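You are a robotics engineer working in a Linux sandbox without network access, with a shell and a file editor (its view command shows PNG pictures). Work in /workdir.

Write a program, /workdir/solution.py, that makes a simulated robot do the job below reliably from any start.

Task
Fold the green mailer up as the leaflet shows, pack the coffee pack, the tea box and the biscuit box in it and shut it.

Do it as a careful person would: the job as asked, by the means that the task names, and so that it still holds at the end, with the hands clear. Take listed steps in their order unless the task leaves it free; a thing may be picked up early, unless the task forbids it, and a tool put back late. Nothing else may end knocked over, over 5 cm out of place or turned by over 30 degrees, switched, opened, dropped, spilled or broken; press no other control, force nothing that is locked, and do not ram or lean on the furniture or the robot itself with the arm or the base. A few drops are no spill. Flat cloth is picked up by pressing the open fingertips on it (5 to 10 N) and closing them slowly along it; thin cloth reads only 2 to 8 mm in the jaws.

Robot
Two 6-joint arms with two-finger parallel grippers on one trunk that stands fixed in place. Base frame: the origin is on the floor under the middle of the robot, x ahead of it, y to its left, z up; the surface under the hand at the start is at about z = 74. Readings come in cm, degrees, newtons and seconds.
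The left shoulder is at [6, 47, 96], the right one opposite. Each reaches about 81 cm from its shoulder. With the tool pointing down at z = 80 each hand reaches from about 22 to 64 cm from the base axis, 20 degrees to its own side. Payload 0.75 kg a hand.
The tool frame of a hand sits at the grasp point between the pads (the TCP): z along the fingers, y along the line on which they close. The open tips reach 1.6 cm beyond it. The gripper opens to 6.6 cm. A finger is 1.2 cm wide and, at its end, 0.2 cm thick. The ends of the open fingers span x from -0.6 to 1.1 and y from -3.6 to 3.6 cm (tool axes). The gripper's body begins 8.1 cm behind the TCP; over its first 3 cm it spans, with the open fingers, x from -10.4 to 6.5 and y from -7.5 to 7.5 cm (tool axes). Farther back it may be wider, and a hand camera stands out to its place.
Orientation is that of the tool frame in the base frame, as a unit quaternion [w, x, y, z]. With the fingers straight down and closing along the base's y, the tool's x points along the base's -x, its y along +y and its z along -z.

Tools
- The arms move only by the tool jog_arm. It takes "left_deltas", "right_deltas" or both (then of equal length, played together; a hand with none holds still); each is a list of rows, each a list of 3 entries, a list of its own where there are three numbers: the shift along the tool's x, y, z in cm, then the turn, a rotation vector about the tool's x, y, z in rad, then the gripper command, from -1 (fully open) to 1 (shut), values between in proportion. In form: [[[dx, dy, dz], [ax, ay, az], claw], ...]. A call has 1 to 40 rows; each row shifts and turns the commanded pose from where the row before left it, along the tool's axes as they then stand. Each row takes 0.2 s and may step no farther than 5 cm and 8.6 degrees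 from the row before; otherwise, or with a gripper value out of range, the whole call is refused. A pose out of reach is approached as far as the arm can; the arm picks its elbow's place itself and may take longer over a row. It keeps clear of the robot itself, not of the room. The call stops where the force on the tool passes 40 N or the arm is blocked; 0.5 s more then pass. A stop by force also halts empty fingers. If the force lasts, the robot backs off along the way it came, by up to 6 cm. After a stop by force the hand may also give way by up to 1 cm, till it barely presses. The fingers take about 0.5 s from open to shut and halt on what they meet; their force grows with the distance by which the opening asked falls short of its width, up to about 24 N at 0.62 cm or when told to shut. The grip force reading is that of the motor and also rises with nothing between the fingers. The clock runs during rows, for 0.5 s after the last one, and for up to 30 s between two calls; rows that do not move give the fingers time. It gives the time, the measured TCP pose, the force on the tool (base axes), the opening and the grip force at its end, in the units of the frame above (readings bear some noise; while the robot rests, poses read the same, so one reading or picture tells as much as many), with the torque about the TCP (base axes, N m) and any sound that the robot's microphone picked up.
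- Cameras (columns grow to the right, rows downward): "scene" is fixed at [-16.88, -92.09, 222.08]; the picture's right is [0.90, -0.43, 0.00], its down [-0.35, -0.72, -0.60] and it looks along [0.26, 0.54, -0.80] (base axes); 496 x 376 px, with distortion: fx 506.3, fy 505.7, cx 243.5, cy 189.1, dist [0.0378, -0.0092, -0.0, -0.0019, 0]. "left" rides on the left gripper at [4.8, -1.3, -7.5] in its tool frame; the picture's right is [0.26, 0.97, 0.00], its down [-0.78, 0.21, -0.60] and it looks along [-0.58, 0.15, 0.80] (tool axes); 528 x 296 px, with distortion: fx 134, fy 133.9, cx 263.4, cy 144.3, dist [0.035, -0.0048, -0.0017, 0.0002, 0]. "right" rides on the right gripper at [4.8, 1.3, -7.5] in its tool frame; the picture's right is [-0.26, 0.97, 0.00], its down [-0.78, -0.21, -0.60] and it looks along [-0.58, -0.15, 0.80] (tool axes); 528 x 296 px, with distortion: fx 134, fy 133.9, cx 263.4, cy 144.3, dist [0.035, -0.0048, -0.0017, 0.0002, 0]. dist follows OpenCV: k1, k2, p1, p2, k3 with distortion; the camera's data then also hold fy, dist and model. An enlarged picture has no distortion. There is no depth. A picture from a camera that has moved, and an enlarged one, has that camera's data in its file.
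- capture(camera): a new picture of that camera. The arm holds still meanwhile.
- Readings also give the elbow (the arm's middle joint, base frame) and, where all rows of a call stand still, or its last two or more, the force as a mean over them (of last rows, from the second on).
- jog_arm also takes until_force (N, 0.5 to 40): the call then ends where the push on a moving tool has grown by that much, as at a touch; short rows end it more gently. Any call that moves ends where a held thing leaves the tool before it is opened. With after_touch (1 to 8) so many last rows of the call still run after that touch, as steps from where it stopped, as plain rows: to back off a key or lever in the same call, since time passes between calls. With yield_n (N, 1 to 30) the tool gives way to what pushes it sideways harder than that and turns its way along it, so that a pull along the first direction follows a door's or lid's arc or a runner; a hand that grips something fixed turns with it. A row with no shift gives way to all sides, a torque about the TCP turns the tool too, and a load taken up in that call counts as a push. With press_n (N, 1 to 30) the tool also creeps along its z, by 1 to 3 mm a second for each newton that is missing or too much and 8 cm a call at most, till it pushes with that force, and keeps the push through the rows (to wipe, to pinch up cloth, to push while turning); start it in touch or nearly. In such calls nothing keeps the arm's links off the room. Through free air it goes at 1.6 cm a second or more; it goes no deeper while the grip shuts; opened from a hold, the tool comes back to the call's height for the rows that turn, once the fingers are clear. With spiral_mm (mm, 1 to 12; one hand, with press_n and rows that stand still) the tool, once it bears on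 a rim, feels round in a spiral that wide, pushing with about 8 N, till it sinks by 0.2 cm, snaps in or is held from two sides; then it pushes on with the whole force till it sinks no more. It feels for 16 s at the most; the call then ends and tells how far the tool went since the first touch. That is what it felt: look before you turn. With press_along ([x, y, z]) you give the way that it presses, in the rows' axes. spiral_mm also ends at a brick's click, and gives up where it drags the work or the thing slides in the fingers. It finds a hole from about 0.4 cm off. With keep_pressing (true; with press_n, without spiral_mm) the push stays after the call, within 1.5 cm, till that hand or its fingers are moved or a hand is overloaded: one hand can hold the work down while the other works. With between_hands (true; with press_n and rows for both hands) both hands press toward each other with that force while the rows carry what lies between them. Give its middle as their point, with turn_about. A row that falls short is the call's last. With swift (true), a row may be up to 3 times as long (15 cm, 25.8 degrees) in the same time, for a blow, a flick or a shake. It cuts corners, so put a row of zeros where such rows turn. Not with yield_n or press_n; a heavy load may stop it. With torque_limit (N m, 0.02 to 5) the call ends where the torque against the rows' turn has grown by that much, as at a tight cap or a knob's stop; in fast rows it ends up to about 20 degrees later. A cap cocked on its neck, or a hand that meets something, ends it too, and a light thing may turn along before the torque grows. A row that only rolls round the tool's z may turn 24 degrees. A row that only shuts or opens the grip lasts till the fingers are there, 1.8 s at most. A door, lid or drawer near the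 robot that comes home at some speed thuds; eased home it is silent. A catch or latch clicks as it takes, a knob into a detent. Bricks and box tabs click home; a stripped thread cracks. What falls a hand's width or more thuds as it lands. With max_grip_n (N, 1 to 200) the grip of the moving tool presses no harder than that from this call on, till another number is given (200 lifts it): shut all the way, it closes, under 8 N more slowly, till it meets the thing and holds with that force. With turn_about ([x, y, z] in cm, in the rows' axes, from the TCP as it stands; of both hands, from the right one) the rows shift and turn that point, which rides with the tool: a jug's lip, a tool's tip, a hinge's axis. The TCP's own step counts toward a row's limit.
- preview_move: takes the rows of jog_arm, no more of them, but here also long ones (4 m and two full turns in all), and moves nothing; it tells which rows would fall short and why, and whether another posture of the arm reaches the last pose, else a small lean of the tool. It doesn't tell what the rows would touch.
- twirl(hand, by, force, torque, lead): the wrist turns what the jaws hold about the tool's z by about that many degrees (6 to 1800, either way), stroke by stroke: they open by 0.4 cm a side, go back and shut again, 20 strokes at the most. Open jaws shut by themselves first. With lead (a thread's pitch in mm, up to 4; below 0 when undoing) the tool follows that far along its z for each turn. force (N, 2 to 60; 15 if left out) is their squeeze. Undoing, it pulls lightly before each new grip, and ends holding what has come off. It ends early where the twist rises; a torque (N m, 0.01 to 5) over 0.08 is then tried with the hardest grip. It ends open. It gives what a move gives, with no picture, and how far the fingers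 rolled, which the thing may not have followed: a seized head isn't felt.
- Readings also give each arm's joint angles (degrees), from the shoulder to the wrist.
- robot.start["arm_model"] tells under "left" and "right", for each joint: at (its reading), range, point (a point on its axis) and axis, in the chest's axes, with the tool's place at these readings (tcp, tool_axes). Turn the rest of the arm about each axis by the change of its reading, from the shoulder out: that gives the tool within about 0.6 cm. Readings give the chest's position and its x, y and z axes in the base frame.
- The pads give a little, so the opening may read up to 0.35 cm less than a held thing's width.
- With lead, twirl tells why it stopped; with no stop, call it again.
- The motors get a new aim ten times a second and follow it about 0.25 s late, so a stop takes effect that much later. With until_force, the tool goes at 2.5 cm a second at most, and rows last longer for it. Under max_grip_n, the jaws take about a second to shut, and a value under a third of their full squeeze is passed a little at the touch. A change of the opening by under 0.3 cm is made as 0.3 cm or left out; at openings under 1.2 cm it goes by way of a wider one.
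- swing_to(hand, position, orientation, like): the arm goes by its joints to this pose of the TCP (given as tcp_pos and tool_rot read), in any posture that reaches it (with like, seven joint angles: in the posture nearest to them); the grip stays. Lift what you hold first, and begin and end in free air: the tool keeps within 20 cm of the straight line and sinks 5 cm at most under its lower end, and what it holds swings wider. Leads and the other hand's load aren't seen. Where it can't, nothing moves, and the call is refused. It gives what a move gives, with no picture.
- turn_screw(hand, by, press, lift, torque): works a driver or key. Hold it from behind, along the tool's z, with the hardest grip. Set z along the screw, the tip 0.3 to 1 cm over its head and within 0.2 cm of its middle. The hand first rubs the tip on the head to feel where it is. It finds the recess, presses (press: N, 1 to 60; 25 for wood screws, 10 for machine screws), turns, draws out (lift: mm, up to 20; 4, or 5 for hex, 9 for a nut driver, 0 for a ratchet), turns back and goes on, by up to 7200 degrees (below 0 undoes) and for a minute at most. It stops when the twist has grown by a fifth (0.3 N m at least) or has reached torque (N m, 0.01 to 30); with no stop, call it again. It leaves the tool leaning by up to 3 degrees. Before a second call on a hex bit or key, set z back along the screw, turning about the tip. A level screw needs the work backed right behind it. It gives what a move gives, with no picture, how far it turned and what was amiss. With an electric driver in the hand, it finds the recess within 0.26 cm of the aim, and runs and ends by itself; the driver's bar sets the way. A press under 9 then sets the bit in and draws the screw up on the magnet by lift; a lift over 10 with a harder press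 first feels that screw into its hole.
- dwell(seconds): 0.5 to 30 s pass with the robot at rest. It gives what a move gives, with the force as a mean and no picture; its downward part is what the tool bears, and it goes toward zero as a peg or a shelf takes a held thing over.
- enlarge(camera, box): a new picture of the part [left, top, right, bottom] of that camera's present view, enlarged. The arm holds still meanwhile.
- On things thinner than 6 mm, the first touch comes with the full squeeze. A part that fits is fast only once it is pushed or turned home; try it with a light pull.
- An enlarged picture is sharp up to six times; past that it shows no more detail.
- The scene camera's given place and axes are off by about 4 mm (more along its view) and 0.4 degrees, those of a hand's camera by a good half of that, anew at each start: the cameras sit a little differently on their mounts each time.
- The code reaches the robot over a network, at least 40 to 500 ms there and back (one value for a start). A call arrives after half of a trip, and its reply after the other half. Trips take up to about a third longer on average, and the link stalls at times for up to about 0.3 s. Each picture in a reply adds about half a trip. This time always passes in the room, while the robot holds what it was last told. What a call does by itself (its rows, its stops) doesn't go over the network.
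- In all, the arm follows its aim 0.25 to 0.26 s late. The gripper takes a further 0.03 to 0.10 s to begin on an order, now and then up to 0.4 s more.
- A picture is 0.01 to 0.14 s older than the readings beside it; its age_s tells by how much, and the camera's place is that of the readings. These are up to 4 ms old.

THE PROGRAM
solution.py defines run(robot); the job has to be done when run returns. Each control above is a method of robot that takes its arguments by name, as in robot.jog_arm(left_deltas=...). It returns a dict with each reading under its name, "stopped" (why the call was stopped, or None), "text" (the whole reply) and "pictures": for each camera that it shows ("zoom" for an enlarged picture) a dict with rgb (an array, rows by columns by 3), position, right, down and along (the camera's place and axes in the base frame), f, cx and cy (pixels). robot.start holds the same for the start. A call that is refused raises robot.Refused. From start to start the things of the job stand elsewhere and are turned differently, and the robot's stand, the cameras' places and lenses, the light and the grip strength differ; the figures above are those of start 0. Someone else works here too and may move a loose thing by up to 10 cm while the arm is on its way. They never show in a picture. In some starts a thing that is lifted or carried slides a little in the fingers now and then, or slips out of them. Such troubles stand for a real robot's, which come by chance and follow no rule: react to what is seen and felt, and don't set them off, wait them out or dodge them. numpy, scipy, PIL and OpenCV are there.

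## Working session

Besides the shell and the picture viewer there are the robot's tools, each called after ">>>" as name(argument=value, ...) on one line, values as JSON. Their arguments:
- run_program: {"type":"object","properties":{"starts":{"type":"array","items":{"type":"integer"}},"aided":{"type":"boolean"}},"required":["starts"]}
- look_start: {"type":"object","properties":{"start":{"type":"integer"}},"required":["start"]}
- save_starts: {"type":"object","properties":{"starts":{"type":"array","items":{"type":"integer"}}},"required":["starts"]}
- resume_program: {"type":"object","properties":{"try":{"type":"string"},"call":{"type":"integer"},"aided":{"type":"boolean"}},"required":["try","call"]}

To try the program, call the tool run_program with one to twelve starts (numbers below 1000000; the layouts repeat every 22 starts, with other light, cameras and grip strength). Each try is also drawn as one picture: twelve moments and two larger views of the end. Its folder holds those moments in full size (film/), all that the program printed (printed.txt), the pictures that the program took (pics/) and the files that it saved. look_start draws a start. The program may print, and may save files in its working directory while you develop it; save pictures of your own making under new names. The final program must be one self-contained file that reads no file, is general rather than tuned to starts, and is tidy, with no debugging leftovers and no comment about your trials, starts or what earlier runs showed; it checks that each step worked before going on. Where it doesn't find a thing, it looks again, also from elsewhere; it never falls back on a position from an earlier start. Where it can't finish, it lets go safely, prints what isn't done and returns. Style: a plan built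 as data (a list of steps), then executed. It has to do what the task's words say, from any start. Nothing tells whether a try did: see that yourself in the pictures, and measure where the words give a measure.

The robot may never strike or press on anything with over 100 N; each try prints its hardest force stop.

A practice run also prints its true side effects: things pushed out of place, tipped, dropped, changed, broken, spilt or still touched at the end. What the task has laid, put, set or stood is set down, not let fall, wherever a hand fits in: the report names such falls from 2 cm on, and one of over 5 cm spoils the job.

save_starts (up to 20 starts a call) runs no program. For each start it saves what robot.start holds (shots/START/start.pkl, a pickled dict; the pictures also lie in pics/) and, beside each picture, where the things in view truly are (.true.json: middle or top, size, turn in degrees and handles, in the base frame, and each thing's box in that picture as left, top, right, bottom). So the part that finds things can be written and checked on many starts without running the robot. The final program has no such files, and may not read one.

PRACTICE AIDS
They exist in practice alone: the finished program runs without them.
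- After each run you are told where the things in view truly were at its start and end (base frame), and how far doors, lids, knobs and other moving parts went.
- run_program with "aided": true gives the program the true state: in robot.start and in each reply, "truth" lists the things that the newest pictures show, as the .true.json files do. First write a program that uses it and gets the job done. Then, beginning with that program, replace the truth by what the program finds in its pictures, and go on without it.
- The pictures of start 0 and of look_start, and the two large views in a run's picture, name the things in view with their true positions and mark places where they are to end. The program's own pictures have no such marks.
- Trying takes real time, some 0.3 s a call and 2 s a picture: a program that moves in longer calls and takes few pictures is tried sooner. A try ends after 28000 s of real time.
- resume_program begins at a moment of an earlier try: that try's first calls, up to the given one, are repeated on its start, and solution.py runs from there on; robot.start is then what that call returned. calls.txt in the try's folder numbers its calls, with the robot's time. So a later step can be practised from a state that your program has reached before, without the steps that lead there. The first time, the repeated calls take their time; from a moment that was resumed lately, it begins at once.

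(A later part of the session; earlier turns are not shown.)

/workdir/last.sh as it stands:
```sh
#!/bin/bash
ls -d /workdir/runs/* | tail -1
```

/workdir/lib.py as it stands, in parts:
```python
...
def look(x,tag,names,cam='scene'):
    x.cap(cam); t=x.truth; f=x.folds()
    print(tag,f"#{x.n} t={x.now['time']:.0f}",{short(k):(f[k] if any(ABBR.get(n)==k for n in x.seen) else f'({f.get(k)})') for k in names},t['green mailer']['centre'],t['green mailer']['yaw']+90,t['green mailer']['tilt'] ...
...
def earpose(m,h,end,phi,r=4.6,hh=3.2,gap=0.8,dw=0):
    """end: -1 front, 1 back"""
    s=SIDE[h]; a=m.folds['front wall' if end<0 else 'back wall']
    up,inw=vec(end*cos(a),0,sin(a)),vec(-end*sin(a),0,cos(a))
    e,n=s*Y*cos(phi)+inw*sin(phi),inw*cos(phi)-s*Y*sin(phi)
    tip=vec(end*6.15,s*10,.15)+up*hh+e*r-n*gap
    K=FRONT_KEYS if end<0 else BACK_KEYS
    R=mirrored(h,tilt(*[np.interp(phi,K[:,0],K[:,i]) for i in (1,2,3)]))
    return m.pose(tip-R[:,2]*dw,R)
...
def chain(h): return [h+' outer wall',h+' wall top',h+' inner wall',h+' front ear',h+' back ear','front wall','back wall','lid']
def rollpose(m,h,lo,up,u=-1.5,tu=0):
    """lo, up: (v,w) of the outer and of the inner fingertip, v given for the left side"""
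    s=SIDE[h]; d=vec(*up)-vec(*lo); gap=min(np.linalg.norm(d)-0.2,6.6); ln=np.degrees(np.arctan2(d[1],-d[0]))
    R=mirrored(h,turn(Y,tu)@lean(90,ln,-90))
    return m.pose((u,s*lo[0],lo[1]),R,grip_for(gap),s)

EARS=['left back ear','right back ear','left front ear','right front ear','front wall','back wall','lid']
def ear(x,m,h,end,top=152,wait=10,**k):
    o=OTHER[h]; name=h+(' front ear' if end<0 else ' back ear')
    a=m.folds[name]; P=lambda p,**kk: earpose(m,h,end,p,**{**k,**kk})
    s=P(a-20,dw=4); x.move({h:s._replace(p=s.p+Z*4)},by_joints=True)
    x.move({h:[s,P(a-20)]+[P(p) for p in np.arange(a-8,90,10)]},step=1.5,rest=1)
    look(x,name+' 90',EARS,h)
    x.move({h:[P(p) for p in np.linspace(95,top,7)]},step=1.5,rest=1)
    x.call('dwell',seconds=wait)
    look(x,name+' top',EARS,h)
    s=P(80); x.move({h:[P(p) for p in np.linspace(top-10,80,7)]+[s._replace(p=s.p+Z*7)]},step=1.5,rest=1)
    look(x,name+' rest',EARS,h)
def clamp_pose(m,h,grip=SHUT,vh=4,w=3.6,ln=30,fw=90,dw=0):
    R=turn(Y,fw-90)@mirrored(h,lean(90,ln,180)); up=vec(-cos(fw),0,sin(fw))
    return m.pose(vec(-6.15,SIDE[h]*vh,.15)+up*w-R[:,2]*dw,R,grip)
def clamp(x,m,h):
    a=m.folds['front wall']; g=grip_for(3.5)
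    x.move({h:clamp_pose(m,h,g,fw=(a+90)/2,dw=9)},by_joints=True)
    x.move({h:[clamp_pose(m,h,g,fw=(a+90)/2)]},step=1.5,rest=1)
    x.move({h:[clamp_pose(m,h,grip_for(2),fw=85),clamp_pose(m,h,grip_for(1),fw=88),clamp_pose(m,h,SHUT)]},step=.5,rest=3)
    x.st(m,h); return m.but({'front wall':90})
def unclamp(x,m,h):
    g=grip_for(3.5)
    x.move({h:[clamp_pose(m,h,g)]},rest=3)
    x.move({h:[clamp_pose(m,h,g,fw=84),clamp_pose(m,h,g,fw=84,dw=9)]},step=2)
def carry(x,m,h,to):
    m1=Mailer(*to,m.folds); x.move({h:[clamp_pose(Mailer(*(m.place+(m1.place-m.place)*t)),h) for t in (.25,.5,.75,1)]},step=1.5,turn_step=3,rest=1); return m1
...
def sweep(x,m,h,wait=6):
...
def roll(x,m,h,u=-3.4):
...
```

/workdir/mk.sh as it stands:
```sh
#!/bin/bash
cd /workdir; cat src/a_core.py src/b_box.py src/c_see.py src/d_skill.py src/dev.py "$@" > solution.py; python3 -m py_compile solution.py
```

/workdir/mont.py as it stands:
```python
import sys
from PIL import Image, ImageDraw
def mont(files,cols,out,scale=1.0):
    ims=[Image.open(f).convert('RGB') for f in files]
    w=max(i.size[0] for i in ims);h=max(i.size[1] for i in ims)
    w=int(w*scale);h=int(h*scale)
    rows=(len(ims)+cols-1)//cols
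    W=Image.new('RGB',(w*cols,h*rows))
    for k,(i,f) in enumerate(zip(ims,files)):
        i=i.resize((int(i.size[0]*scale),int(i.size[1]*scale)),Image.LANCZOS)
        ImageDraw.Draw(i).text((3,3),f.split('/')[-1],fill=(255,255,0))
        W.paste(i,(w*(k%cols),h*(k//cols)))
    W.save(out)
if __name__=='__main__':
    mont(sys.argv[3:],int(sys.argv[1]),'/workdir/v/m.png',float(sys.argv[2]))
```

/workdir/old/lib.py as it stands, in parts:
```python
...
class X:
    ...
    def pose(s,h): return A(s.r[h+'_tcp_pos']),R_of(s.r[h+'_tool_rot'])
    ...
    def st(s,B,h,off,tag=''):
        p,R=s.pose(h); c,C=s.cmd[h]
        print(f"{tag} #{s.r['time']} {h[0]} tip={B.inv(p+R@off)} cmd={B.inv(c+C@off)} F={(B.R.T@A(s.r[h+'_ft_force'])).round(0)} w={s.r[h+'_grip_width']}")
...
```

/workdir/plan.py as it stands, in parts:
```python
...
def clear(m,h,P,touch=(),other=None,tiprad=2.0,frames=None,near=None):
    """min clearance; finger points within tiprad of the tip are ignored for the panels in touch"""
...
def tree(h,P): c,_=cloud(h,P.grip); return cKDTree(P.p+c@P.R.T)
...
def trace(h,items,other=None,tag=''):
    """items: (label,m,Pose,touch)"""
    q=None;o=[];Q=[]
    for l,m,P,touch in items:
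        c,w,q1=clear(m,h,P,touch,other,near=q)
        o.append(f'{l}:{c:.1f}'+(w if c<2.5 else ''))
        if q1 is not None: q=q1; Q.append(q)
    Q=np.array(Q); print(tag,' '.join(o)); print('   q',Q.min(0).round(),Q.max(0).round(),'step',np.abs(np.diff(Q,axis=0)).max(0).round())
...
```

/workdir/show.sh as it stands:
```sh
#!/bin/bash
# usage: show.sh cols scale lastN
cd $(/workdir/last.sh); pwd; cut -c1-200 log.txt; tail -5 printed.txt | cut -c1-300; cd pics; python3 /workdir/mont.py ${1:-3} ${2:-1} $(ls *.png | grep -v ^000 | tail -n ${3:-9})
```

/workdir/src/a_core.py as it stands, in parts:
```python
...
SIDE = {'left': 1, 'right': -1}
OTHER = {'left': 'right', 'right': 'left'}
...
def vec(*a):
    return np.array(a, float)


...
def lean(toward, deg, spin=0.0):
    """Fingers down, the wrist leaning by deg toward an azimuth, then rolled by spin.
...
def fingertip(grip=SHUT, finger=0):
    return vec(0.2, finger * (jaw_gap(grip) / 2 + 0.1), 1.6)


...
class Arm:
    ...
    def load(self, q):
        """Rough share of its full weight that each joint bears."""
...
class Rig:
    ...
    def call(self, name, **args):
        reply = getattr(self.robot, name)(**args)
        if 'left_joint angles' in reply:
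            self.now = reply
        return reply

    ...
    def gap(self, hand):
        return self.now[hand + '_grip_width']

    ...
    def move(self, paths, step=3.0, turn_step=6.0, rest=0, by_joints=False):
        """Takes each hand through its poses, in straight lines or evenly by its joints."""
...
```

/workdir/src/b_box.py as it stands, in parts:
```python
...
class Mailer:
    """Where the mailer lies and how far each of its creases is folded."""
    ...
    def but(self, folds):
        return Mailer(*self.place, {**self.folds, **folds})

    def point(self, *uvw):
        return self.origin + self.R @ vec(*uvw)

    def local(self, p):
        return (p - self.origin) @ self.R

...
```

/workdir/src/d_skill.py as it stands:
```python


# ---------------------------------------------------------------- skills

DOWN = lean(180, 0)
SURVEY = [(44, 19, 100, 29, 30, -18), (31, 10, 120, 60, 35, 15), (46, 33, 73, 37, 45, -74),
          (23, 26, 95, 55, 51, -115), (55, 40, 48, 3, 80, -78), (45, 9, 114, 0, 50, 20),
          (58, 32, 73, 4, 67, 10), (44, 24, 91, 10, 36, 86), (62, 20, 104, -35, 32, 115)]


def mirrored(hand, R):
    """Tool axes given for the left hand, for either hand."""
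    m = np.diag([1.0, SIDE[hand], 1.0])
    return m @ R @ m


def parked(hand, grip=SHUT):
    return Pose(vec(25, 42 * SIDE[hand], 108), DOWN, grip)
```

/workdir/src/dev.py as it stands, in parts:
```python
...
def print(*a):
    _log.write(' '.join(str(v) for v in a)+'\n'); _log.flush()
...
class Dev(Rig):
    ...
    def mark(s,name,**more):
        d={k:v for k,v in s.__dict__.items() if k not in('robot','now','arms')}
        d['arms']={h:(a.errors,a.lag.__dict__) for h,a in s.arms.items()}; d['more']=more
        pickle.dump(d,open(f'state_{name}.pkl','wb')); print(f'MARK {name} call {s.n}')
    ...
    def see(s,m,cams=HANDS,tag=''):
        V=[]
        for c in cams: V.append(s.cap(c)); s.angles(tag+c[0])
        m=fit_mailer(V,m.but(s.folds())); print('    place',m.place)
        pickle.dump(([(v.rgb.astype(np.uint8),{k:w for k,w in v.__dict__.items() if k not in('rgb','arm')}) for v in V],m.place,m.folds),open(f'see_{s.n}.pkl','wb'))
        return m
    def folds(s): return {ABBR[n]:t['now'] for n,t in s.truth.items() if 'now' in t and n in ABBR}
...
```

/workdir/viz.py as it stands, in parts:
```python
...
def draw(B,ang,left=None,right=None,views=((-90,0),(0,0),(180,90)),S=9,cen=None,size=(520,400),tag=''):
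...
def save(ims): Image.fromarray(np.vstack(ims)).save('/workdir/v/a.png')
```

```bash
cd /workdir; ./show.sh 3 1 9
```

```text
/workdir/runs/039_start5
    l  M=[42.5, -2.3] 2
    r  M=[42.5, -2.3] 2
    place [42.79 -2.65  1.34]
 #113 r tip=[-12.33   7.    -0.04] goal=[-12.55   7.5    0.05] F=[-22. -10.  -2.] w=6.61
 #114 r tip=[-12.33   7.1    0.29] goal=[-12.51   7.5    0.83] F=[-16.   4.  -6.] w=6.61
7 #115 t=248 {'FW': 3.9} [42.6, -2.3, 74.2] 2.0 0
 #116 r tip=[-12.23   7.02   1.12] goal=[-12.36   7.5    1.71] F=[-14.   4.  -5.] w=6.61
15 #117 t=251 {'FW': 11.9} [42.6, -2.3, 74.2] 2.0 0
 #118 r tip=[-11.49   7.01   3.01] goal=[-11.63   7.5    3.46] F=[-15.  -1.  -2.] w=6.61
32 #119 t=254 {'FW': 30.4} [42.6, -2.3, 74.1] 2.0 0
    r  M=[42.6, -2.3] 2 FW=10 BW=88
    place [42.72 -2.86  2.21]
90 #126 t=269 {'FW': 74.5, 'LFE': 0.2, 'RFE': 0.1, 'BW': 88.0} [42.7, -2.3, 74.2] 2.0 0
134 #128 t=272 {'FW': 127.3, 'LFE': 0.2, 'RFE': 0.1, 'BW': 88.0} [42.7, -2.3, 74.1] 2.0 0
 #128 r tip=[-3.03  3.3   3.85] goal=[-2.45  2.8   3.52] F=[-9. -6.  4.] w=3.34
held #130 t=282 {'FW': 129.4, 'LFE': 0.2, 'RFE': 0.1, 'BW': 88.0} [42.8, -2.3, 74.1] 3.0 0
back #132 t=284 {'FW': 76.2, 'LFE': 0.2, 'RFE': '(0.1)', 'BW': 88.0} [42.8, -2.3, 74.2] 3.0 0
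    l  M=[42.7, -2.2] 2 FW=76
    r  M=[42.7, -2.2] 2
    place [42.95 -2.74  2.05]
MARK fw call 135
end #136 t=288 {'LBE': -39.7, 'RBE': '(-39.7)', 'LFE': 0.2, 'RFE': '(0.1)', 'FW': 76.2, 'BW': 88.0, 'LID': 0.4} [42.7, -2.2, 74.2] 2.0 0
 #140 l tip=[-5.96  4.14  3.92] goal=[-6.15  4.    3.75] F=[-5.  6.  3.] w=0.19
    r  M=[42.0, -1.3] 12 FW=89 BW=87
    place [42.28 -1.7  11.93]
right back ear 90 #146 t=317 {'LBE': '(-39.5)', 'RBE': -40.1, 'LFE': 0.2, 'RFE': 0.1, 'FW': 88.3, 'BW': 83.8, 'LID': '(0.4)'} [41.9, -1.2, 74.2] 13.0 1
right back ear top #149 t=330 {'LBE': '(-39.5)', 'RBE': -40.1, 'LFE': 0.2, 'RFE': 0.1, 'FW': 87.4, 'BW': 83.8, 'LID': 0.3} [41.9, -1.2, 74.3] 13.0 1
right back ear rest #151 t=334 {'LBE': '(-39.5)', 'RBE': -40.1, 'LFE': 0.2, 'RFE': 0.1, 'FW': 87.2, 'BW': 83.8, 'LID': '(0.3)'} [41.9, -1.3, 74.3] 13.0 2
right front ear 90 #154 t=343 {'LBE': '(-39.4)', 'RBE': -40.1, 'LFE': 0.2, 'RFE': 74.4, 'FW': 86.5, 'BW': 84.1, 'LID': '(0.3)'} [42.2, -1.0, 74.4] 15.0 2
right front ear top #157 t=356 {'LBE': '(-39.4)', 'RBE': -40.1, 'LFE': 0.2, 'RFE': 157.8, 'FW': 86.3, 'BW': 84.2, 'LID': '(0.3)'} [42.0, -1.3, 74.4] 13.0 3
right front ear rest #159 t=360 {'LBE': '(-39.4)', 'RBE': -40.0, 'LFE': 0.2, 'RFE': 93.8, 'FW': 86.1, 'BW': 84.3, 'LID': '(0.3)'} [41.9, -1.3, 74.4] 13.0 3
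free #163 t=368 {'LBE': '(-39.4)', 'RBE': -39.7, 'LFE': '(0.2)', 'RFE': 93.8, 'FW': 76.4, 'BW': 85.4, 'LID': 0.4} [42.1, -1.3, 74.1] 12.0 0
 #167 r tip=[-6.08 -4.05  3.88] goal=[-6.15 -4.    3.75] F=[-6. -4.  2.] w=0.19
    l  M=[41.9, -1.7] -12 RFE=94
    place [ 42.27  -2.15 -11.92]
left back ear 90 #173 t=389 {'LBE': -40.1, 'RBE': '(-39.7)', 'LFE': '(0.2)', 'RFE': 93.7, 'FW': 89.1, 'BW': 83.8, 'LID': 0.3} [41.9, -1.8, 74.2] -12.0 0
left back ear top #176 t=402 {'LBE': -40.1, 'RBE': '(-39.7)', 'LFE': '(0.2)', 'RFE': 93.7, 'FW': 88.1, 'BW': 83.8, 'LID': 0.3} [41.9, -1.8, 74.3] -12.0 1
left back ear rest #178 t=405 {'LBE': -40.1, 'RBE': '(-39.7)', 'LFE': '(0.2)', 'RFE': 93.7, 'FW': 87.9, 'BW': 83.8, 'LID': 0.3} [41.9, -1.8, 74.3] -12.0 1
left front ear 90 #181 t=415 {'LBE': -40.0, 'RBE': '(-39.6)', 'LFE': 73.1, 'RFE': 93.7, 'FW': 87.5, 'BW': 84.0, 'LID': '(0.3)'} [42.1, -2.0, 74.4] -14.0 2
left front ear top #184 t=428 {'LBE': -40.0, 'RBE': '(-39.6)', 'LFE': 156.8, 'RFE': 93.7, 'FW': 87.0, 'BW': 84.1, 'LID': '(0.3)'} [41.9, -1.8, 74.4] -12.0 2
left front ear rest #186 t=431 {'LBE': -39.9, 'RBE': '(-39.6)', 'LFE': 93.5, 'RFE': 93.7, 'FW': 86.8, 'BW': 84.2, 'LID': '(0.3)'} [41.9, -1.7, 74.4] -12.0 2
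MARK ears call 186
end #187 t=431 {'LBE': -39.9, 'RBE': '(-39.6)', 'LFE': 93.5, 'RFE': 93.7, 'FW': 86.8, 'BW': 84.2, 'LID': '(0.3)'} [41.9, -1.7, 74.4] -12.0 2
```

```bash
cd /workdir/runs/039_start5 && ls pics | tr '\n' ' '; ls film; sed -n 140,152p calls.txt | cut -c1-200
```

```text
134_right.json 134_right.png 135_left.json 135_left.png 136_right.json 136_right.png 146_right.json 146_right.png 148_right.json 148_right.png 150_right.json 150_right.png 153_right.json 153_right.png 158_right.json 158_right.png 161_right.json 161_right.png 163_scene.json 163_scene.png 165_right.json 165_right.png 167_left.json 167_left.png 168_right.json 168_right.png 169_scene.json 169_scene.png 177_right.json 177_right.png 180_right.json 180_right.png 184_right.json 184_right.png 186_right.json 186_right.png 189_right.json 189_right.png 193_right.json 193_right.png 195_right.json 195_right.png 199_right.json 199_right.png 207_left.json 207_left.png 210_left.json 210_left.png 214_left.json 214_left.png 216_left.json 216_left.png 219_left.json 219_left.png 223_left.json 223_left.png 225_left.json 225_left.png 226_scene.json 226_scene.png 00_230s.png
01_243s.png
02_257s.png
03_282s.png
04_288s.png
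05_304s.png
06_330s.png
07_356s.png
08_377s.png
09_428s.png
10_431s.png
11_431s.png
140 304.2 s jog_arm
141 306.1 s jog_arm
142 309.1 s jog_arm
143 309.2 s capture
144 312.4 s jog_arm
145 317.4 s jog_arm
146 317.5 s capture
147 319.8 s jog_arm
148 330.4 s dwell
149 330.5 s capture
150 333.9 s jog_arm
151 334.0 s capture
152 338.9 s jog_arm
```

```bash
cd /workdir && cat > t1.py <<'E'
exec(open('plan.py').read())
m=Mailer(42.28,-1.7,11.93,{'back wall':87,'front wall':90,'left back ear':-40,'right back ear':-40,'right wing':16})
h='right'
ims=[]
for p,dw in ((-60,4),(-60,0)):
    P=earpose(m,h,1,p,dw=dw); print(m.local(P.p+P.R@fingertip()), clear(m,h,P)[:2])
    ims.append(draw(m,{},right=P,views=((-90,0),(0,0),(180,90)),S=14,cen=m.point(8,-12,5),size=(420,330)))
save(ims)
E
python3 t1.py
```

```text
[  9.7  -14.83   5.26] (np.float64(1.7649813412211235), 'fing--RBE')
[ 10.7  -11.61   3.12] (np.float64(-0.1389099023378026), 'fing+-RBE')
```

View /workdir/v/a.png

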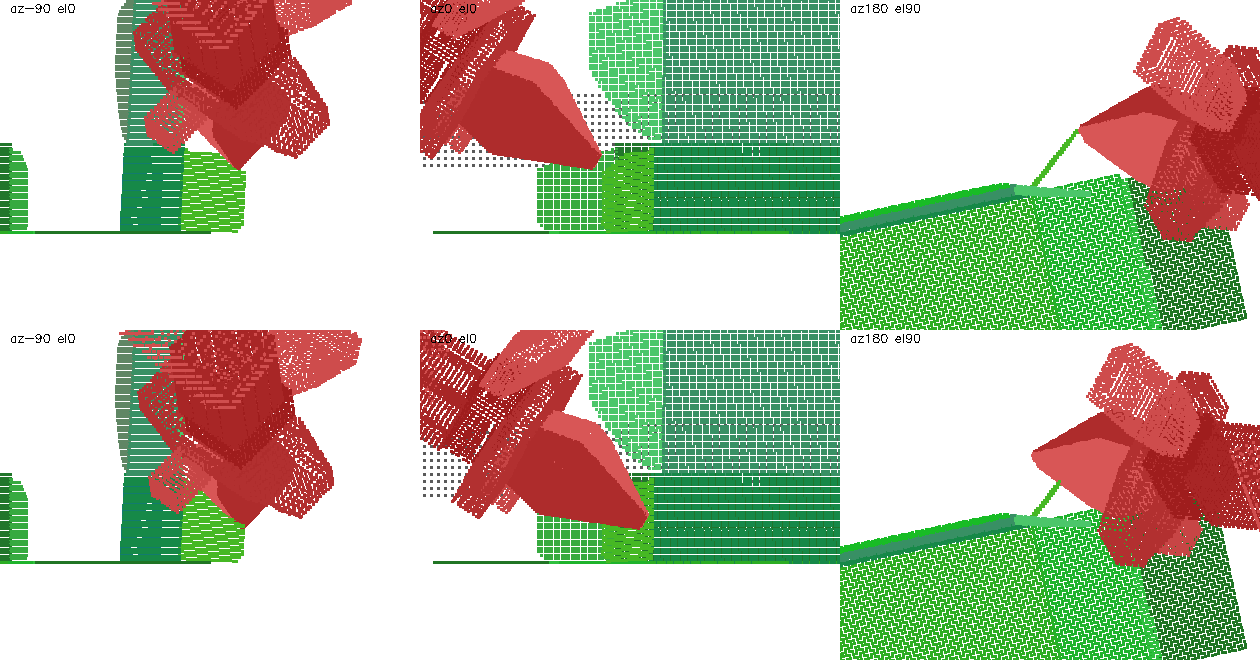

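```bash
cd /workdir && python3 - <<'E'
s=open('lib.py').read()
s=s.replace('''    tip=vec(end*6.15,s*10,.15)+up*hh+e*r-n*gap
''','''    if end>0: hh=np.interp(phi,[0,50],[2.0,hh]); r=np.interp(phi,[-70,-30,20],[7,5,r]); gap=np.interp(phi,[-70,-30],[0,gap])
    tip=vec(end*6.15,s*10,.15)+up*hh+e*r-n*gap
''')
s=s.replace("P(a-20,dw=4); x.move({h:s._replace(p=s.p+Z*4)},by_joints=True)\n    x.move({h:[s,P(a-20)]","P(a-25,dw=4); x.move({h:s._replace(p=s.p+Z*4)},by_joints=True)\n    x.move({h:[s,P(a-25)]")
open('lib.py','w').write(s)
E
cat > t1.py <<'E'
exec(open('plan.py').read())
h='right'
for bw in (84,94):
  m=Mailer(42.28,-1.7,11.93,{'back wall':bw,'front wall':90,'left back ear':-40,'right back ear':-40,'right wing':16})
  O=tree('left',clamp_pose(m,'left'))
  trace(h,[('a',m,earpose(m,h,1,-65,dw=4),())]+[(p,m.but({'right back ear':max(-40,p+5)}),earpose(m,h,1,p),['right back ear'] if p>-60 else ()) for p in (-65,-48,-30,-10,10,30,60,90,120,140,158)],O)
ims=[]
for p,dw in ((-65,0),(-48,0)):
    P=earpose(m,h,1,p,dw=dw); print(m.local(P.p+P.R@fingertip()), clear(m,h,P)[:2])
    ims.append(draw(m,{},right=P,views=((-90,0),(12,0),(180,90)),S=14,cen=m.point(8,-12,5),size=(420,300)))
save(ims)
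E
python3 t1.py
```

```text
 a:1.7rail-leaflet -65:-0.1fing+-RBE -48:1.3rail-leaflet -30:1.7rail-table -10:1.7rail-table 10:1.9rail-table 30:2.4rail-table 60:2.8 90:2.8 120:2.1cam-RFE 140:1.8cam-FW 158:1.8fing+-RW
   q [ 16.  43.  68.  74.  33. -80.] [ 33.  60. 100. 107.  55. -49.] step [ 4.  5.  6. 10.  5.  9.]
 a:2.6 -65:0.1fing+-RBE -48:2.1rail-leaflet -30:2.2rail-table -10:2.0rail-table 10:1.9rail-table 30:2.1rail-table 60:2.2rail-table 90:2.0fing+-RW 120:1.4rail-RW 140:0.8rail-RW 158:0.6rail-RW
   q [ 16.  43.  70.  74.  34. -80.] [ 33.  58. 101. 109.  55. -51.] step [ 4.  5.  6. 10.  4.  9.]
[ 12.16 -12.76   2.57] (np.float64(0.055144356651675774), 'fing+-RBE')
[ 10.68 -13.62   2.47] (np.float64(0.19187286999550143), 'fing+-RBE')
```

View /workdir/v/a.png

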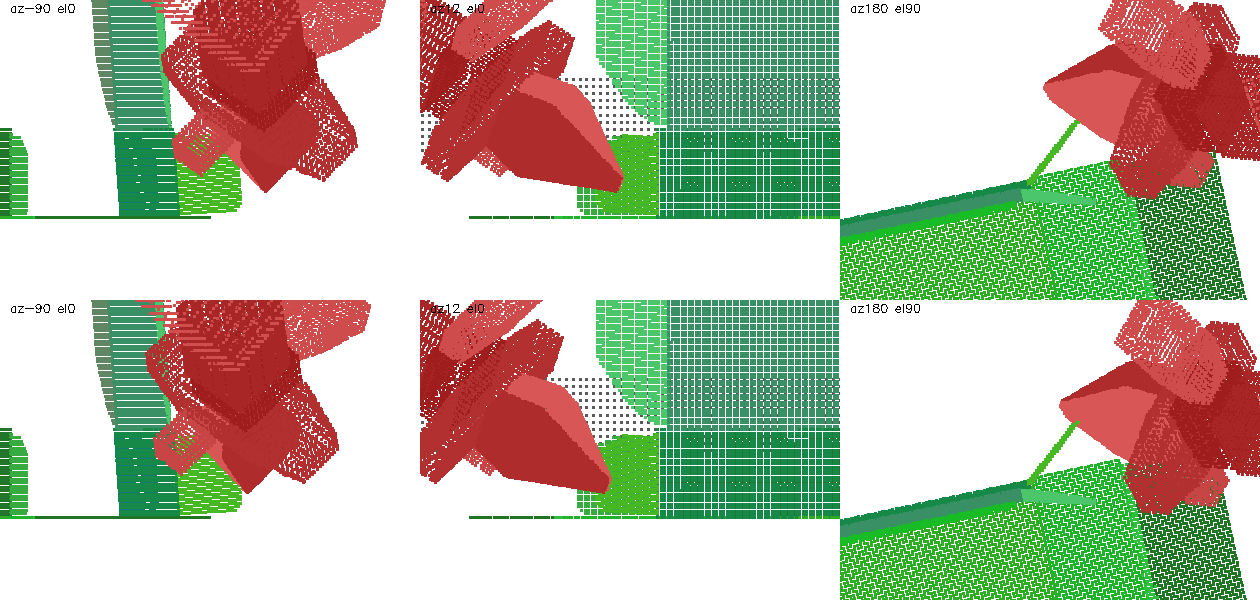

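```bash
cd /workdir && cat > e.py <<'E'
def main(x):
    m=Mailer(*x.load('/workdir/runs/039_start5/state_fw.pkl')['m']); m=m.but(x.folds())
    for h in ('right','left'):
        o=OTHER[h]; s=SIDE[h]
        x.move({h:parked(h)},by_joints=True)
        m=clamp(x,m,o); m=carry(x,m,o,(42,-2,-12*s))
        x.move({h:m.pose((-3,s*19,16),mirrored(h,lean(90,15,-90)))},by_joints=True)
        m=x.see(m,[h])
        ear(x,m,h,1,158); m=m.but(x.folds()); ear(x,m,h,-1,152); m=m.but(x.folds())
        if h=='right': unclamp(x,m,o); x.move({o:parked(o)},by_joints=True); look(x,'free',EARS,h); m=m.but(x.folds())
    x.mark('ears',m=m.place); look(x,'end',EARS)
    x.move({h:m.pose((-3,s*19,16),mirrored(h,lean(90,15,-90)))},by_joints=True)
    m=x.see(m,[h])
    sweep(x,m,h); x.mark('swept',m=m.place)
    roll(x,m,h); x.mark('rolled',m=m.place)
E
./mk.sh lib.py e.py
```

```text
(no output)
```

>>> resume_program(try="039_start5", call=135, aided=true)

```text
start 5: the program ran to its end; ended at 481 s after 83 calls; force stops 0; side effects: welcome front is still touched; picture: runs/040_start5/film.png
truly, at the start (base frame, cm): green mailer middle [28.8, 5.4, 74.1], turned -80.0 degrees; coffee pack middle [33.4, 35.1, 75.6], turned -163.0 degrees; green mailer inside top [29.2, 5.5, 74.3], turned -80.0 degrees; tea box middle [45.6, 30.5, 75.5], turned -164.0 degrees; biscuit box middle [27.5, -37.1, 75.3], turned -123.0 degrees; green mailer right outer wall middle [31.1, -7.9, 74.1], turned to 0.0 degrees (shut 90.0, open 0.0); green mailer right back ear middle [40.0, -5.6, 74.1], turned to 0.0 degrees (shut 90.0, open 0.0); green mailer right wall top middle [31.7, -11.3, 74.1], turned to 0.0 degrees (shut 90.0, open 0.0); green mailer right inner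 wall middle [32.3, -14.7, 74.1], turned to 0.0 degrees (shut 90.0, open 0.0); green mailer right front ear middle [22.0, -8.7, 74.1], turned to -0.0 degrees (shut 90.0, open 0.0); green mailer back wall middle [38.0, 7.0, 74.1], turned to -0.0 degrees (shut 90.0, open 0.0); green mailer right lid wing middle [49.1, -2.8, 74.1], turned to 0.0 degrees (shut 90.0, open 0.0); green mailer front wall middle [19.7, 3.9, 74.1], turned to 0.0 degrees (shut 90.0, open 0.0); green mailer left back ear middle [35.7, 19.5, 74.1], turned to 0.0 degrees (shut 90.0, open 0.0); green mailer lid middle [47.0, 8.5, 74.1], turned to -0.0 degrees (shut 90.0, open 0.0); green mailer left inner wall middle [25.4, 25.5, 74.1], turned to 0.0 degrees (shut 90.0, open 0.0)
truly, at the end (base frame, cm): green mailer middle [42.0, -1.8, 74.5], turned -102.0 degrees; coffee pack middle [33.4, 35.1, 75.6], turned -163.0 degrees; green mailer inside top [42.3, -1.8, 74.7], turned -102.0 degrees; tea box middle [45.6, 30.5, 75.5], turned -164.0 degrees; biscuit box middle [27.5, -37.1, 75.3], turned -123.0 degrees; green mailer front wall middle [35.9, -0.5, 78.0], turned to 86.7 degrees (shut 90.0, open 0.0); green mailer right front ear middle [36.5, -10.7, 77.8], turned to 94.2 degrees (shut 90.0, open 0.0); green mailer left inner wall middle [44.6, 9.1, 81.5], turned to 47.0 degrees (shut 90.0, open 0.0); green mailer left lid wing middle [51.9, 7.8, 86.7], turned to -0.6 degrees (shut 90.0, open 0.0); green mailer left wall top middle [45.1, 12.0, 79.9], turned to 56.5 degrees (shut 90.0, open 0.0); green mailer right back ear middle [43.5, -12.6, 77.5], turned to 83.9 degrees (shut 90.0, open 0.0); green mailer right outer wall middle [39.1, -15.0, 74.4], turned to 0.7 degrees (shut 90.0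, open 0.0); green mailer left front ear middle [40.7, 8.8, 78.0], turned to 88.6 degrees (shut 90.0, open 0.0); green mailer left outer wall middle [44.6, 10.2, 77.1], turned to 51.0 degrees (shut 90.0, open 0.0); green mailer back wall middle [48.3, -3.2, 77.4], turned to 85.8 degrees (shut 90.0, open 0.0); green mailer right wall top middle [38.4, -18.4, 74.4], turned to 0.5 degrees (shut 90.0, open 0.0)
truly, parts that move: green mailer right outer wall turns from 90 (shut) to 0 (open) degrees: 0 at the start, 0 to 0.7 on the way, 0.7 at the end; green mailer right back ear turns from 90 (shut) to 0 (open) degrees: 0 at the start, -39.7 to 145.2 on the way, 83.9 at the end; green mailer right wall top turns from 90 (shut) to 0 (open) degrees: 0 at the start, 0 to 0.7 on the way, 0.5 at the end; green mailer right inner wall turns from 90 (shut) to 0 (open) degrees: 0 at the start, 0 to 0 on the way, -0 at the end; green mailer right front ear turns from 90 (shut) to 0 (open) degrees: -0 at the start, -0 to 159.3 on the way, 94.2 at the end; green mailer back wall turns from 90 (shut) to 0 (open) degrees: -0 at the start, -0 to 90.1 on the way, 85.8 at the end; green mailer right lid wing turns from 90 (shut) to 0 (open) degrees: 0 at the start, 0 to 15.8 on the way, 15.8 at the end; green mailer front wall turns from 90 (shut) to 0 (open) degrees: 0 at the start, 0 to 129.4 on the way, 86.7 at the end
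```

```bash
cd /workdir; ./show.sh 3 1 9 | sed "s/'//g"
```

```text
/workdir/runs/040_start5
 #139 l tip=[-5.98  4.12  3.88] goal=[-6.15  4.    3.75] F=[-5.  6.  3.] w=0.19
    r  M=[41.9, -1.4] 12 FW=89
    place [42.14 -1.77 11.27]
right back ear 90 #145 t=317 {LBE: (-39.6), RBE: 71.2, LFE: 0.2, RFE: 0.1, FW: 89.0, BW: 89.3, LID: (0.3)} [41.8, -1.3, 74.2] 12.0 0
right back ear top #148 t=330 {LBE: (-39.6), RBE: 142.4, LFE: 0.2, RFE: 0.1, FW: 88.0, BW: 82.5, LID: 0.3} [41.9, -1.3, 74.3] 13.0 1
right back ear rest #150 t=333 {LBE: (-39.6), RBE: 84.2, LFE: 0.2, RFE: 0.1, FW: 87.7, BW: 83.2, LID: (0.3)} [41.9, -1.3, 74.4] 12.0 2
right front ear 90 #153 t=343 {LBE: (-37.9), RBE: 84.1, LFE: 0.2, RFE: 74.8, FW: 87.1, BW: 83.8, LID: (0.3)} [42.1, -1.1, 74.4] 14.0 2
right front ear top #156 t=356 {LBE: (-37.9), RBE: 84.1, LFE: 0.2, RFE: 158.4, FW: 86.7, BW: 83.9, LID: (0.3)} [41.9, -1.4, 74.4] 12.0 3
right front ear rest #158 t=359 {LBE: (-37.9), RBE: 84.1, LFE: 0.2, RFE: 94.4, FW: 86.5, BW: 84.1, LID: (0.3)} [41.9, -1.4, 74.5] 12.0 3
free #162 t=368 {LBE: (-37.9), RBE: 84.1, LFE: (0.2), RFE: 94.4, FW: 76.5, BW: 85.3, LID: 0.4} [41.9, -1.4, 74.1] 12.0 0
 #166 r tip=[-6.07 -4.13  3.83] goal=[-6.15 -4.    3.75] F=[-7. -3.  1.] w=0.19
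    l  M=[41.9, -1.8] -12 RFE=94 RBE=84 BW=86
    place [ 42.17  -2.25 -11.88]
left back ear 90 #172 t=388 {LBE: 72.5, RBE: 84.0, LFE: 0.2, RFE: 94.3, FW: 89.2, BW: 88.1, LID: (0.3)} [41.9, -1.8, 74.2] -12.0 0
left back ear top #175 t=401 {LBE: 145.2, RBE: 84.0, LFE: 0.2, RFE: 94.3, FW: 88.1, BW: 78.8, LID: 0.2} [42.0, -1.9, 74.3] -13.0 1
left back ear rest #177 t=404 {LBE: 86.4, RBE: 84.0, LFE: 0.2, RFE: 94.3, FW: 88.0, BW: 78.8, LID: (0.2)} [41.9, -1.9, 74.3] -12.0 1
left front ear 90 #180 t=414 {LBE: 86.4, RBE: 84.0, LFE: 75.4, RFE: 94.3, FW: 87.6, BW: 79.1, LID: (0.2)} [42.1, -2.1, 74.4] -14.0 2
left front ear top #183 t=427 {LBE: 86.4, RBE: 84.0, LFE: 156.6, RFE: 94.3, FW: 87.2, BW: 79.3, LID: (0.2)} [41.9, -1.9, 74.4] -12.0 2
left front ear rest #185 t=430 {LBE: 86.4, RBE: 84.0, LFE: 93.3, RFE: 94.3, FW: 87.1, BW: 79.4, LID: (0.2)} [41.9, -1.8, 74.4] -12.0 2
MARK ears call 185
end #186 t=430 {LBE: 86.4, RBE: 84.0, LFE: 93.3, RFE: 94.3, FW: 87.1, BW: 79.4, LID: (0.2)} [41.9, -1.8, 74.4] -12.0 2
    l  M=[41.9, -1.8] -12 TILT=3 FW=87 BW=79 LFE=93
    place [ 42.32  -2.22 -11.36]
 #190 l tip=[-0.1  24.58 -0.11] goal=[ 0.   24.32  0.05] F=[1. 1. 6.] w=3.31
 #191 l tip=[-0.03 23.18 -0.11] goal=[ 0.   23.52  0.05] F=[-2.  6.  2.] w=3.34
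 #192 l tip=[-0.09 21.64  4.1 ] goal=[ 0.   21.98  4.37] F=[-1.  5. -3.] w=3.34
bite #193 t=444 {LOW: 11.9, LWT: 11.6, LIW: 10.8, LFE: 93.3, LBE: 86.3, FW: 86.9, BW: 79.4, LID: (0.2)} [41.9, -1.9, 74.4] -12.0 2
up #195 t=448 {LOW: 90.5, LWT: 20.0, LIW: 6.3, LFE: 93.3, LBE: 90.5, FW: 87.1, BW: (79.4), LID: 0.2} [41.9, -1.9, 74.4] -12.0 2
over #197 t=451 {LOW: 90.6, LWT: 74.6, LIW: 38.5, LFE: 98.0, LBE: 96.4, FW: 88.0, BW: 82.0, LID: -0.1} [42.1, -2.3, 74.5] -13.0 2
rest #200 t=460 {LOW: 50.4, LWT: 43.5, LIW: 20.2, LFE: 93.3, LBE: (95.1), FW: 88.3, BW: 82.5, LID: (-0.7)} [41.9, -2.0, 74.5] -12.0 2
MARK swept call 200
(5.8, 6.6) gap 5.59 0.3 #203 t=467 {LOW: 89.9, LWT: 65.1, LIW: 29.7, LFE: 93.3, LBE: 89.7, FW: 87.7, BW: 82.8, LID: (-0.7)} [42.0, -1.9, 74.5] -12.0 2
(6.3, 4.5) gap 4.37 0.0 #205 t=469 {LOW: 90.1, LWT: 86.9, LIW: 37.2, LFE: 93.3, LBE: 89.7, FW: 87.4, BW: 84.3, LID: (-0.7)} [42.0, -2.0, 74.5] -12.0 2
(7.6, 3.3) gap 2.89 0.7 #207 t=471 {LOW: 90.0, LWT: 97.8, LIW: 50.8, LFE: 92.3, LBE: 89.6, FW: 87.4, BW: 85.7, LID: (-0.7)} [42.0, -2.0, 74.5] -12.0 2
(8.5, 3.0) gap 2.01 4.4 #210 t=474 {LOW: 89.9, LWT: 98.4, LIW: 61.5, LFE: 90.5, LBE: 89.6, FW: 87.4, BW: 86.0, LID: (-0.7)} [42.0, -1.9, 74.5] -12.0 2
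(9.1, 3.0) gap 1.6 9.5 #212 t=476 {LOW: 89.0, LWT: 83.4, LIW: 83.5, LFE: 89.4, LBE: 89.4, FW: 86.7, BW: 85.8, LID: (-0.7)} [42.0, -1.8, 74.5] -12.0 3
(9.8, 3.0) gap 1.41 31.4 #214 t=477 {LOW: 89.1, LWT: 78.7, LIW: 90.7, LFE: 89.5, LBE: 89.4, FW: 86.6, BW: 85.8, LID: (-0.7)} [42.0, -1.8, 74.6] -12.0 3
open #216 t=479 {LOW: 86.3, LWT: 72.4, LIW: 65.5, LFE: 89.1, LBE: 89.1, FW: 86.6, BW: 85.8, LID: (-0.7)} [42.0, -1.8, 74.5] -12.0 3
up #218 t=481 {LOW: 51.0, LWT: 56.5, LIW: 47.0, LFE: 88.6, LBE: 86.4, FW: 86.7, BW: 85.8, LID: (-0.7)} [42.0, -1.8, 74.5] -12.0 3
MARK rolled call 218
```

```bash
cd /workdir; ls runs | tail -3; cd runs/040_start5; ls pics/*.png | tail -12 | tr '\n' ' '; grep -c TEXT log.txt; cd pics; python3 /workdir/mont.py 3 1 $(ls *.png | tail -n 9)
```

```text
038_start5
039_start5
040_start5
pics/234_left.png pics/236_left.png pics/238_left.png pics/242_left.png pics/245_left.png pics/247_left.png pics/249_left.png pics/252_left.png pics/254_left.png pics/256_left.png pics/258_left.png pics/260_left.png 0
```

View /workdir/v/m.png

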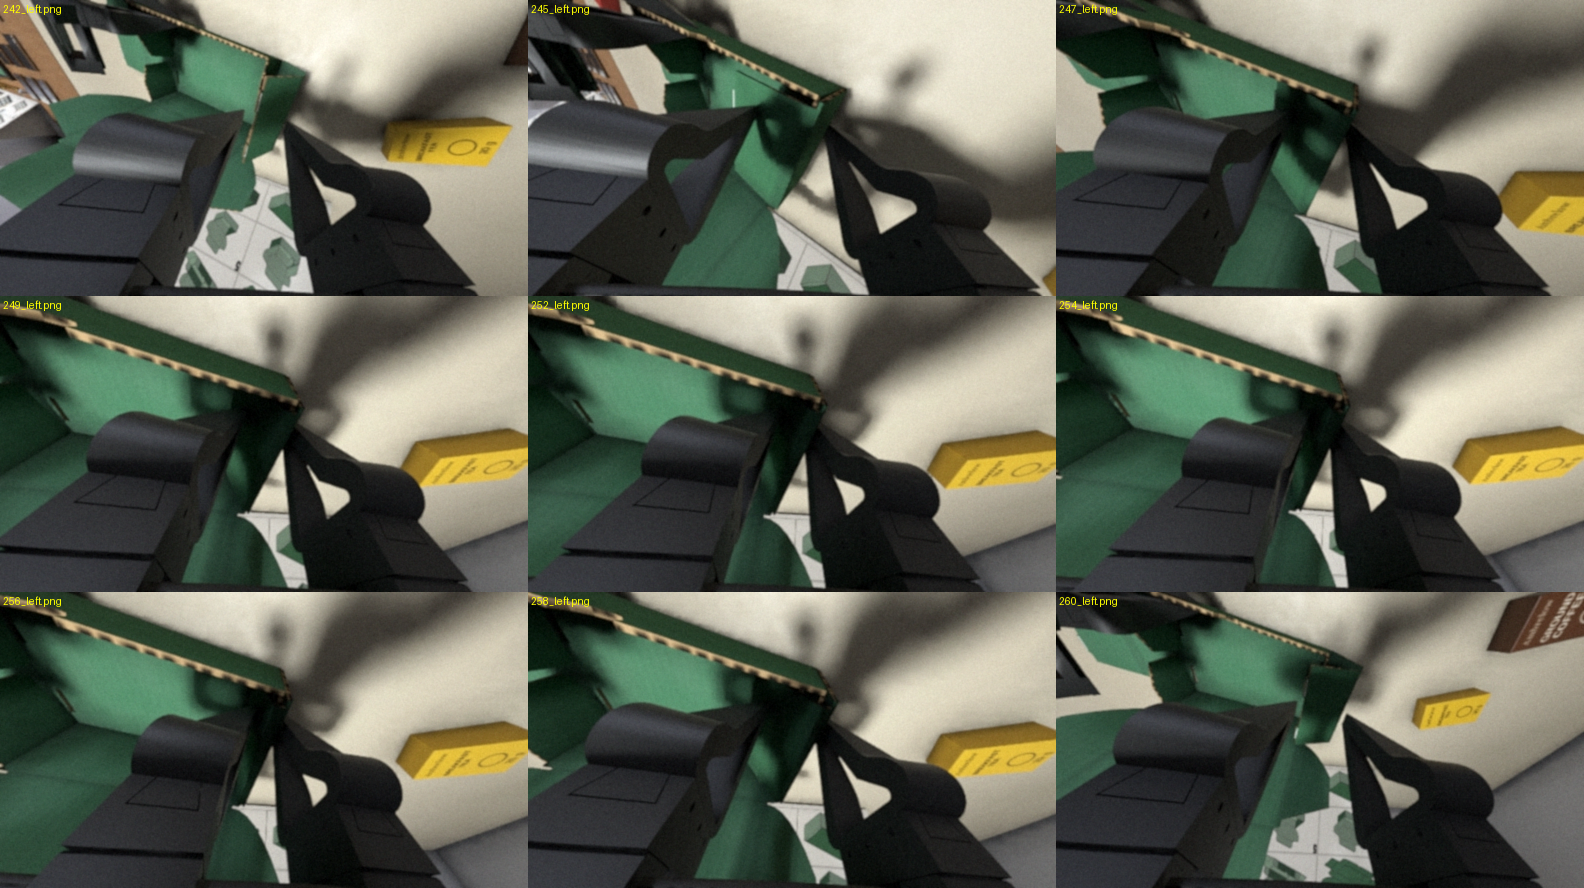

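```bash
cd /workdir && python3 - <<'E'
s=open('lib.py').read()
s+='''
def roll(x,m,h,u=-2.6,tu=-12):
    C=chain(h); Q=lambda lo,up:rollpose(m,h,lo,up,u=u,tu=tu)
    x.move({h:[Q((18,12),(14,17.5)),Q((18,5),(14,10.5)),Q((16,3.5),(12,9)),Q((10.7,3.5),(6.7,9))]},step=2)
    for lo,up in [((10.7,3.5),(5.8,6.6)),((10.7,3.3),(5.6,4.6)),((10.7,2.6),(5.9,2.9)),((10.7,1.8),(6.8,1.8)),((10.7,1.4),(7.7,1.4)),((10.7,1.3),(8.6,1.3)),((10.1,1.3),(9.9,1.3))]:
        x.move({h:Q(lo,up)},step=0.7,turn_step=4,rest=3); look(x,f"{up} gap {x.gap(h)} {x.now[h+'_gripper_force']}",C,h)
    x.call('dwell',seconds=3); look(x,f"held gap {x.gap(h)} {x.now[h+'_gripper_force']}",C,h); x.mark('squeeze',m=m.place)
    x.move({h:Q((11.5,1.3),(8,1.3))},rest=4); look(x,'open',C,h)
    x.move({h:[Q((12,3.0),(8,3.0)),Q((12,13),(8,13))]}); look(x,'up',C,h)
'''
open('lib.py','w').write(s)
E
cat > e.py <<'E'
def main(x):
    m=Mailer(*x.load('/workdir/runs/040_start5/state_swept.pkl')['m']); m=m.but(x.folds()); h='left'
    roll(x,m,h); x.mark('rolled',m=m.place)
E
./mk.sh lib.py e.py
```

```text
(no output)
```

>>> resume_program(try="040_start5", call=200, aided=true)

```text
start 5: the program ran to its end; ended at 487 s after 22 calls; force stops 0; side effects: welcome front is still touched; picture: runs/041_start5/film.png
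truly, at the start (base frame, cm): green mailer middle [28.8, 5.4, 74.1], turned -80.0 degrees; coffee pack middle [33.4, 35.1, 75.6], turned -163.0 degrees; green mailer inside top [29.2, 5.5, 74.3], turned -80.0 degrees; tea box middle [45.6, 30.5, 75.5], turned -164.0 degrees; biscuit box middle [27.5, -37.1, 75.3], turned -123.0 degrees; green mailer right outer wall middle [31.1, -7.9, 74.1], turned to 0.0 degrees (shut 90.0, open 0.0); green mailer right back ear middle [40.0, -5.6, 74.1], turned to 0.0 degrees (shut 90.0, open 0.0); green mailer right wall top middle [31.7, -11.3, 74.1], turned to 0.0 degrees (shut 90.0, open 0.0); green mailer right inner wall middle [32.3, -14.7, 74.1], turned to 0.0 degrees (shut 90.0, open 0.0); green mailer right front ear middle [22.0, -8.7, 74.1], turned to -0.0 degrees (shut 90.0, open 0.0); green mailer back wall middle [38.0, 7.0, 74.1], turned to -0.0 degrees (shut 90.0, open 0.0); green mailer right lid wing middle [49.1, -2.8, 74.1], turned to 0.0 degrees (shut 90.0, open 0.0); green mailer front wall middle [19.7, 3.9, 74.1], turned to 0.0 degrees (shut 90.0, open 0.0); green mailer left back ear middle [35.7, 19.5, 74.1], turned to 0.0 degrees (shut 90.0, open 0.0); green mailer lid middle [47.0, 8.5, 74.1], turned to -0.0 degrees (shut 90.0, open 0.0); green mailer left inner wall middle [25.4, 25.5, 74.1], turned to 0.0 degrees (shut 90.0, open 0.0)
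truly, at the end (base frame, cm): green mailer middle [41.9, -1.8, 74.5], turned -102.0 degrees; coffee pack middle [33.4, 35.1, 75.6], turned -163.0 degrees; green mailer inside top [42.3, -1.9, 74.7], turned -102.0 degrees; tea box middle [45.6, 30.5, 75.5], turned -164.0 degrees; biscuit box middle [27.5, -37.1, 75.3], turned -123.0 degrees; green mailer front wall middle [35.9, -0.5, 77.9], turned to 87.2 degrees (shut 90.0, open 0.0); green mailer right front ear middle [36.6, -10.6, 77.9], turned to 94.2 degrees (shut 90.0, open 0.0); green mailer left inner wall middle [44.4, 9.1, 80.6], turned to 61.5 degrees (shut 90.0, open 0.0); green mailer left lid wing middle [51.7, 8.1, 86.4], turned to -0.6 degrees (shut 90.0, open 0.0); green mailer left wall top middle [45.0, 12.2, 79.6], turned to 54.7 degrees (shut 90.0, open 0.0); green mailer right back ear middle [43.5, -12.6, 77.7], turned to 83.9 degrees (shut 90.0, open 0.0); green mailer right outer wall middle [39.2, -15.0, 74.7], turned to 0.1 degrees (shut 90.0, open 0.0); green mailer left front ear middle [40.6, 8.8, 77.7], turned to 89.0 degrees (shut 90.0, open 0.0); green mailer left outer wall middle [44.5, 10.3, 76.8], turned to 50.9 degrees (shut 90.0, open 0.0); green mailer back wall middle [48.3, -3.1, 77.4], turned to 86.1 degrees (shut 90.0, open 0.0); green mailer right wall top middle [38.5, -18.4, 74.7], turned to 0.5 degrees (shut 90.0, open 0.0)
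truly, parts that move: green mailer right outer wall turns from 90 (shut) to 0 (open) degrees: 0 at the start, 0 to 0.2 on the way, 0.1 at the end; green mailer right back ear turns from 90 (shut) to 0 (open) degrees: 0 at the start, 0 to 83.9 on the way, 83.9 at the end; green mailer right wall top turns from 90 (shut) to 0 (open) degrees: 0 at the start, 0 to 0.6 on the way, 0.5 at the end; green mailer right inner wall turns from 90 (shut) to 0 (open) degrees: 0 at the start, 0 to 0 on the way, -0 at the end; green mailer right front ear turns from 90 (shut) to 0 (open) degrees: -0 at the start, -0 to 159.3 on the way, 94.2 at the end; green mailer back wall turns from 90 (shut) to 0 (open) degrees: -0 at the start, -0 to 89.3 on the way, 86.1 at the end; green mailer right lid wing turns from 90 (shut) to 0 (open) degrees: 0 at the start, 0 to 15.8 on the way, 15.8 at the end; green mailer front wall turns from 90 (shut) to 0 (open) degrees: 0 at the start, 0 to 89.4 on the way, 87.2 at the end
```

```bash
cd /workdir; ./show.sh 3 1 6 | sed "s/'//g"
```

```text
/workdir/runs/041_start5
(5.8, 6.6) gap 5.59 0.5 #203 t=467 {LOW: 89.8, LWT: 66.6, LIW: 30.5, LFE: 93.3, LBE: 89.5, FW: 87.9, BW: 82.9, LID: (-0.7)} [42.0, -2.0, 74.5] -12.0 2
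(5.6, 4.6) gap 5.09 0.2 #205 t=469 {LOW: 90.0, LWT: 81.4, LIW: 39.5, LFE: 93.3, LBE: 89.6, FW: 87.9, BW: 83.9, LID: (-0.7)} [42.0, -2.0, 74.5] -12.0 2
(5.9, 2.9) gap 4.64 0.2 #207 t=471 {LOW: 90.0, LWT: 90.3, LIW: 46.6, LFE: 93.3, LBE: 89.6, FW: 87.9, BW: 84.5, LID: (-0.7)} [42.0, -2.0, 74.5] -12.0 2
(6.8, 1.8) gap 3.8 0.7 #209 t=474 {LOW: 89.9, LWT: 96.1, LIW: 54.5, LFE: 92.6, LBE: 89.6, FW: 87.8, BW: 85.5, LID: (-0.7)} [42.0, -2.0, 74.5] -12.0 2
(7.7, 1.4) gap 2.74 2.7 #211 t=475 {LOW: 90.1, LWT: 98.5, LIW: 61.0, LFE: 92.0, LBE: 89.7, FW: 88.9, BW: 85.9, LID: (-0.7)} [42.0, -2.0, 74.6] -12.0 3
(8.6, 1.3) gap 1.9 1.3 #214 t=478 {LOW: 89.1, LWT: 78.2, LIW: 91.3, LFE: 89.5, LBE: 89.4, FW: 88.5, BW: 86.0, LID: (-0.7)} [41.9, -1.8, 74.6] -12.0 2
(9.9, 1.3) gap 0.84 31.4 #216 t=480 {LOW: 90.0, LWT: 71.6, LIW: 108.6, LFE: 89.6, LBE: 89.6, FW: 88.3, BW: 86.2, LID: (-0.7)} [41.9, -1.8, 74.6] -11.0 1
held gap 0.84 31.4 #218 t=484 {LOW: 90.0, LWT: 71.4, LIW: 108.8, LFE: 89.6, LBE: 89.6, FW: 88.3, BW: 86.2, LID: (-0.7)} [41.9, -1.8, 74.7] -11.0 1
MARK squeeze call 218
open #220 t=485 {LOW: 88.0, LWT: 69.4, LIW: 86.1, LFE: 89.4, LBE: 89.3, FW: 87.4, BW: 86.1, LID: (-0.7)} [41.9, -1.8, 74.5] -12.0 2
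up #222 t=487 {LOW: 50.9, LWT: 54.7, LIW: 61.5, LFE: 89.0, LBE: 86.4, FW: 87.2, BW: 86.1, LID: (-0.7)} [41.9, -1.8, 74.5] -12.0 2
MARK rolled call 222
```

```bash
cd /workdir && cat > e.py <<'E'
def main(x):
    m=Mailer(*x.load('/workdir/runs/041_start5/state_squeeze.pkl')['m']); m=m.but(x.folds()); h='left'
    C=chain(h); Q=lambda lo,up:rollpose(m,h,lo,up,u=-2.6,tu=-12)
    def L(tag): x.st(m,h); look(x,f"{tag} gap {x.gap(h)} {x.now[h+'_gripper_force']}",C,h)
    P=Q((10.1,1.3),(9.9,1.3))
    for F in (10,20):
        x.move({h:P._replace(push=-F*Z)},rest=2); L(f'down {F}')
    x.move({h:P},rest=2)
    for g in (14,8):
        x.call('jog_arm',left_deltas=[[[0,0,0],[0,0,0],1]]*4,max_grip_n=g); L(f'grip {g}')
        x.move({h:P._replace(push=-15*Z)},rest=2); L(f'down')
        x.move({h:P},rest=2)
    x.call('jog_arm',left_deltas=[[[0,0,0],[0,0,0],1]],max_grip_n=200)
    x.move({h:Q((11.5,1.3),(8,1.3))},rest=4); look(x,'open',C,h)
    x.move({h:[Q((12,3.0),(8,3.0)),Q((12,13),(8,13))]}); look(x,'up',C,h); x.mark('rolled',m=m.place)
E
./mk.sh lib.py e.py
```

```text
(no output)
```

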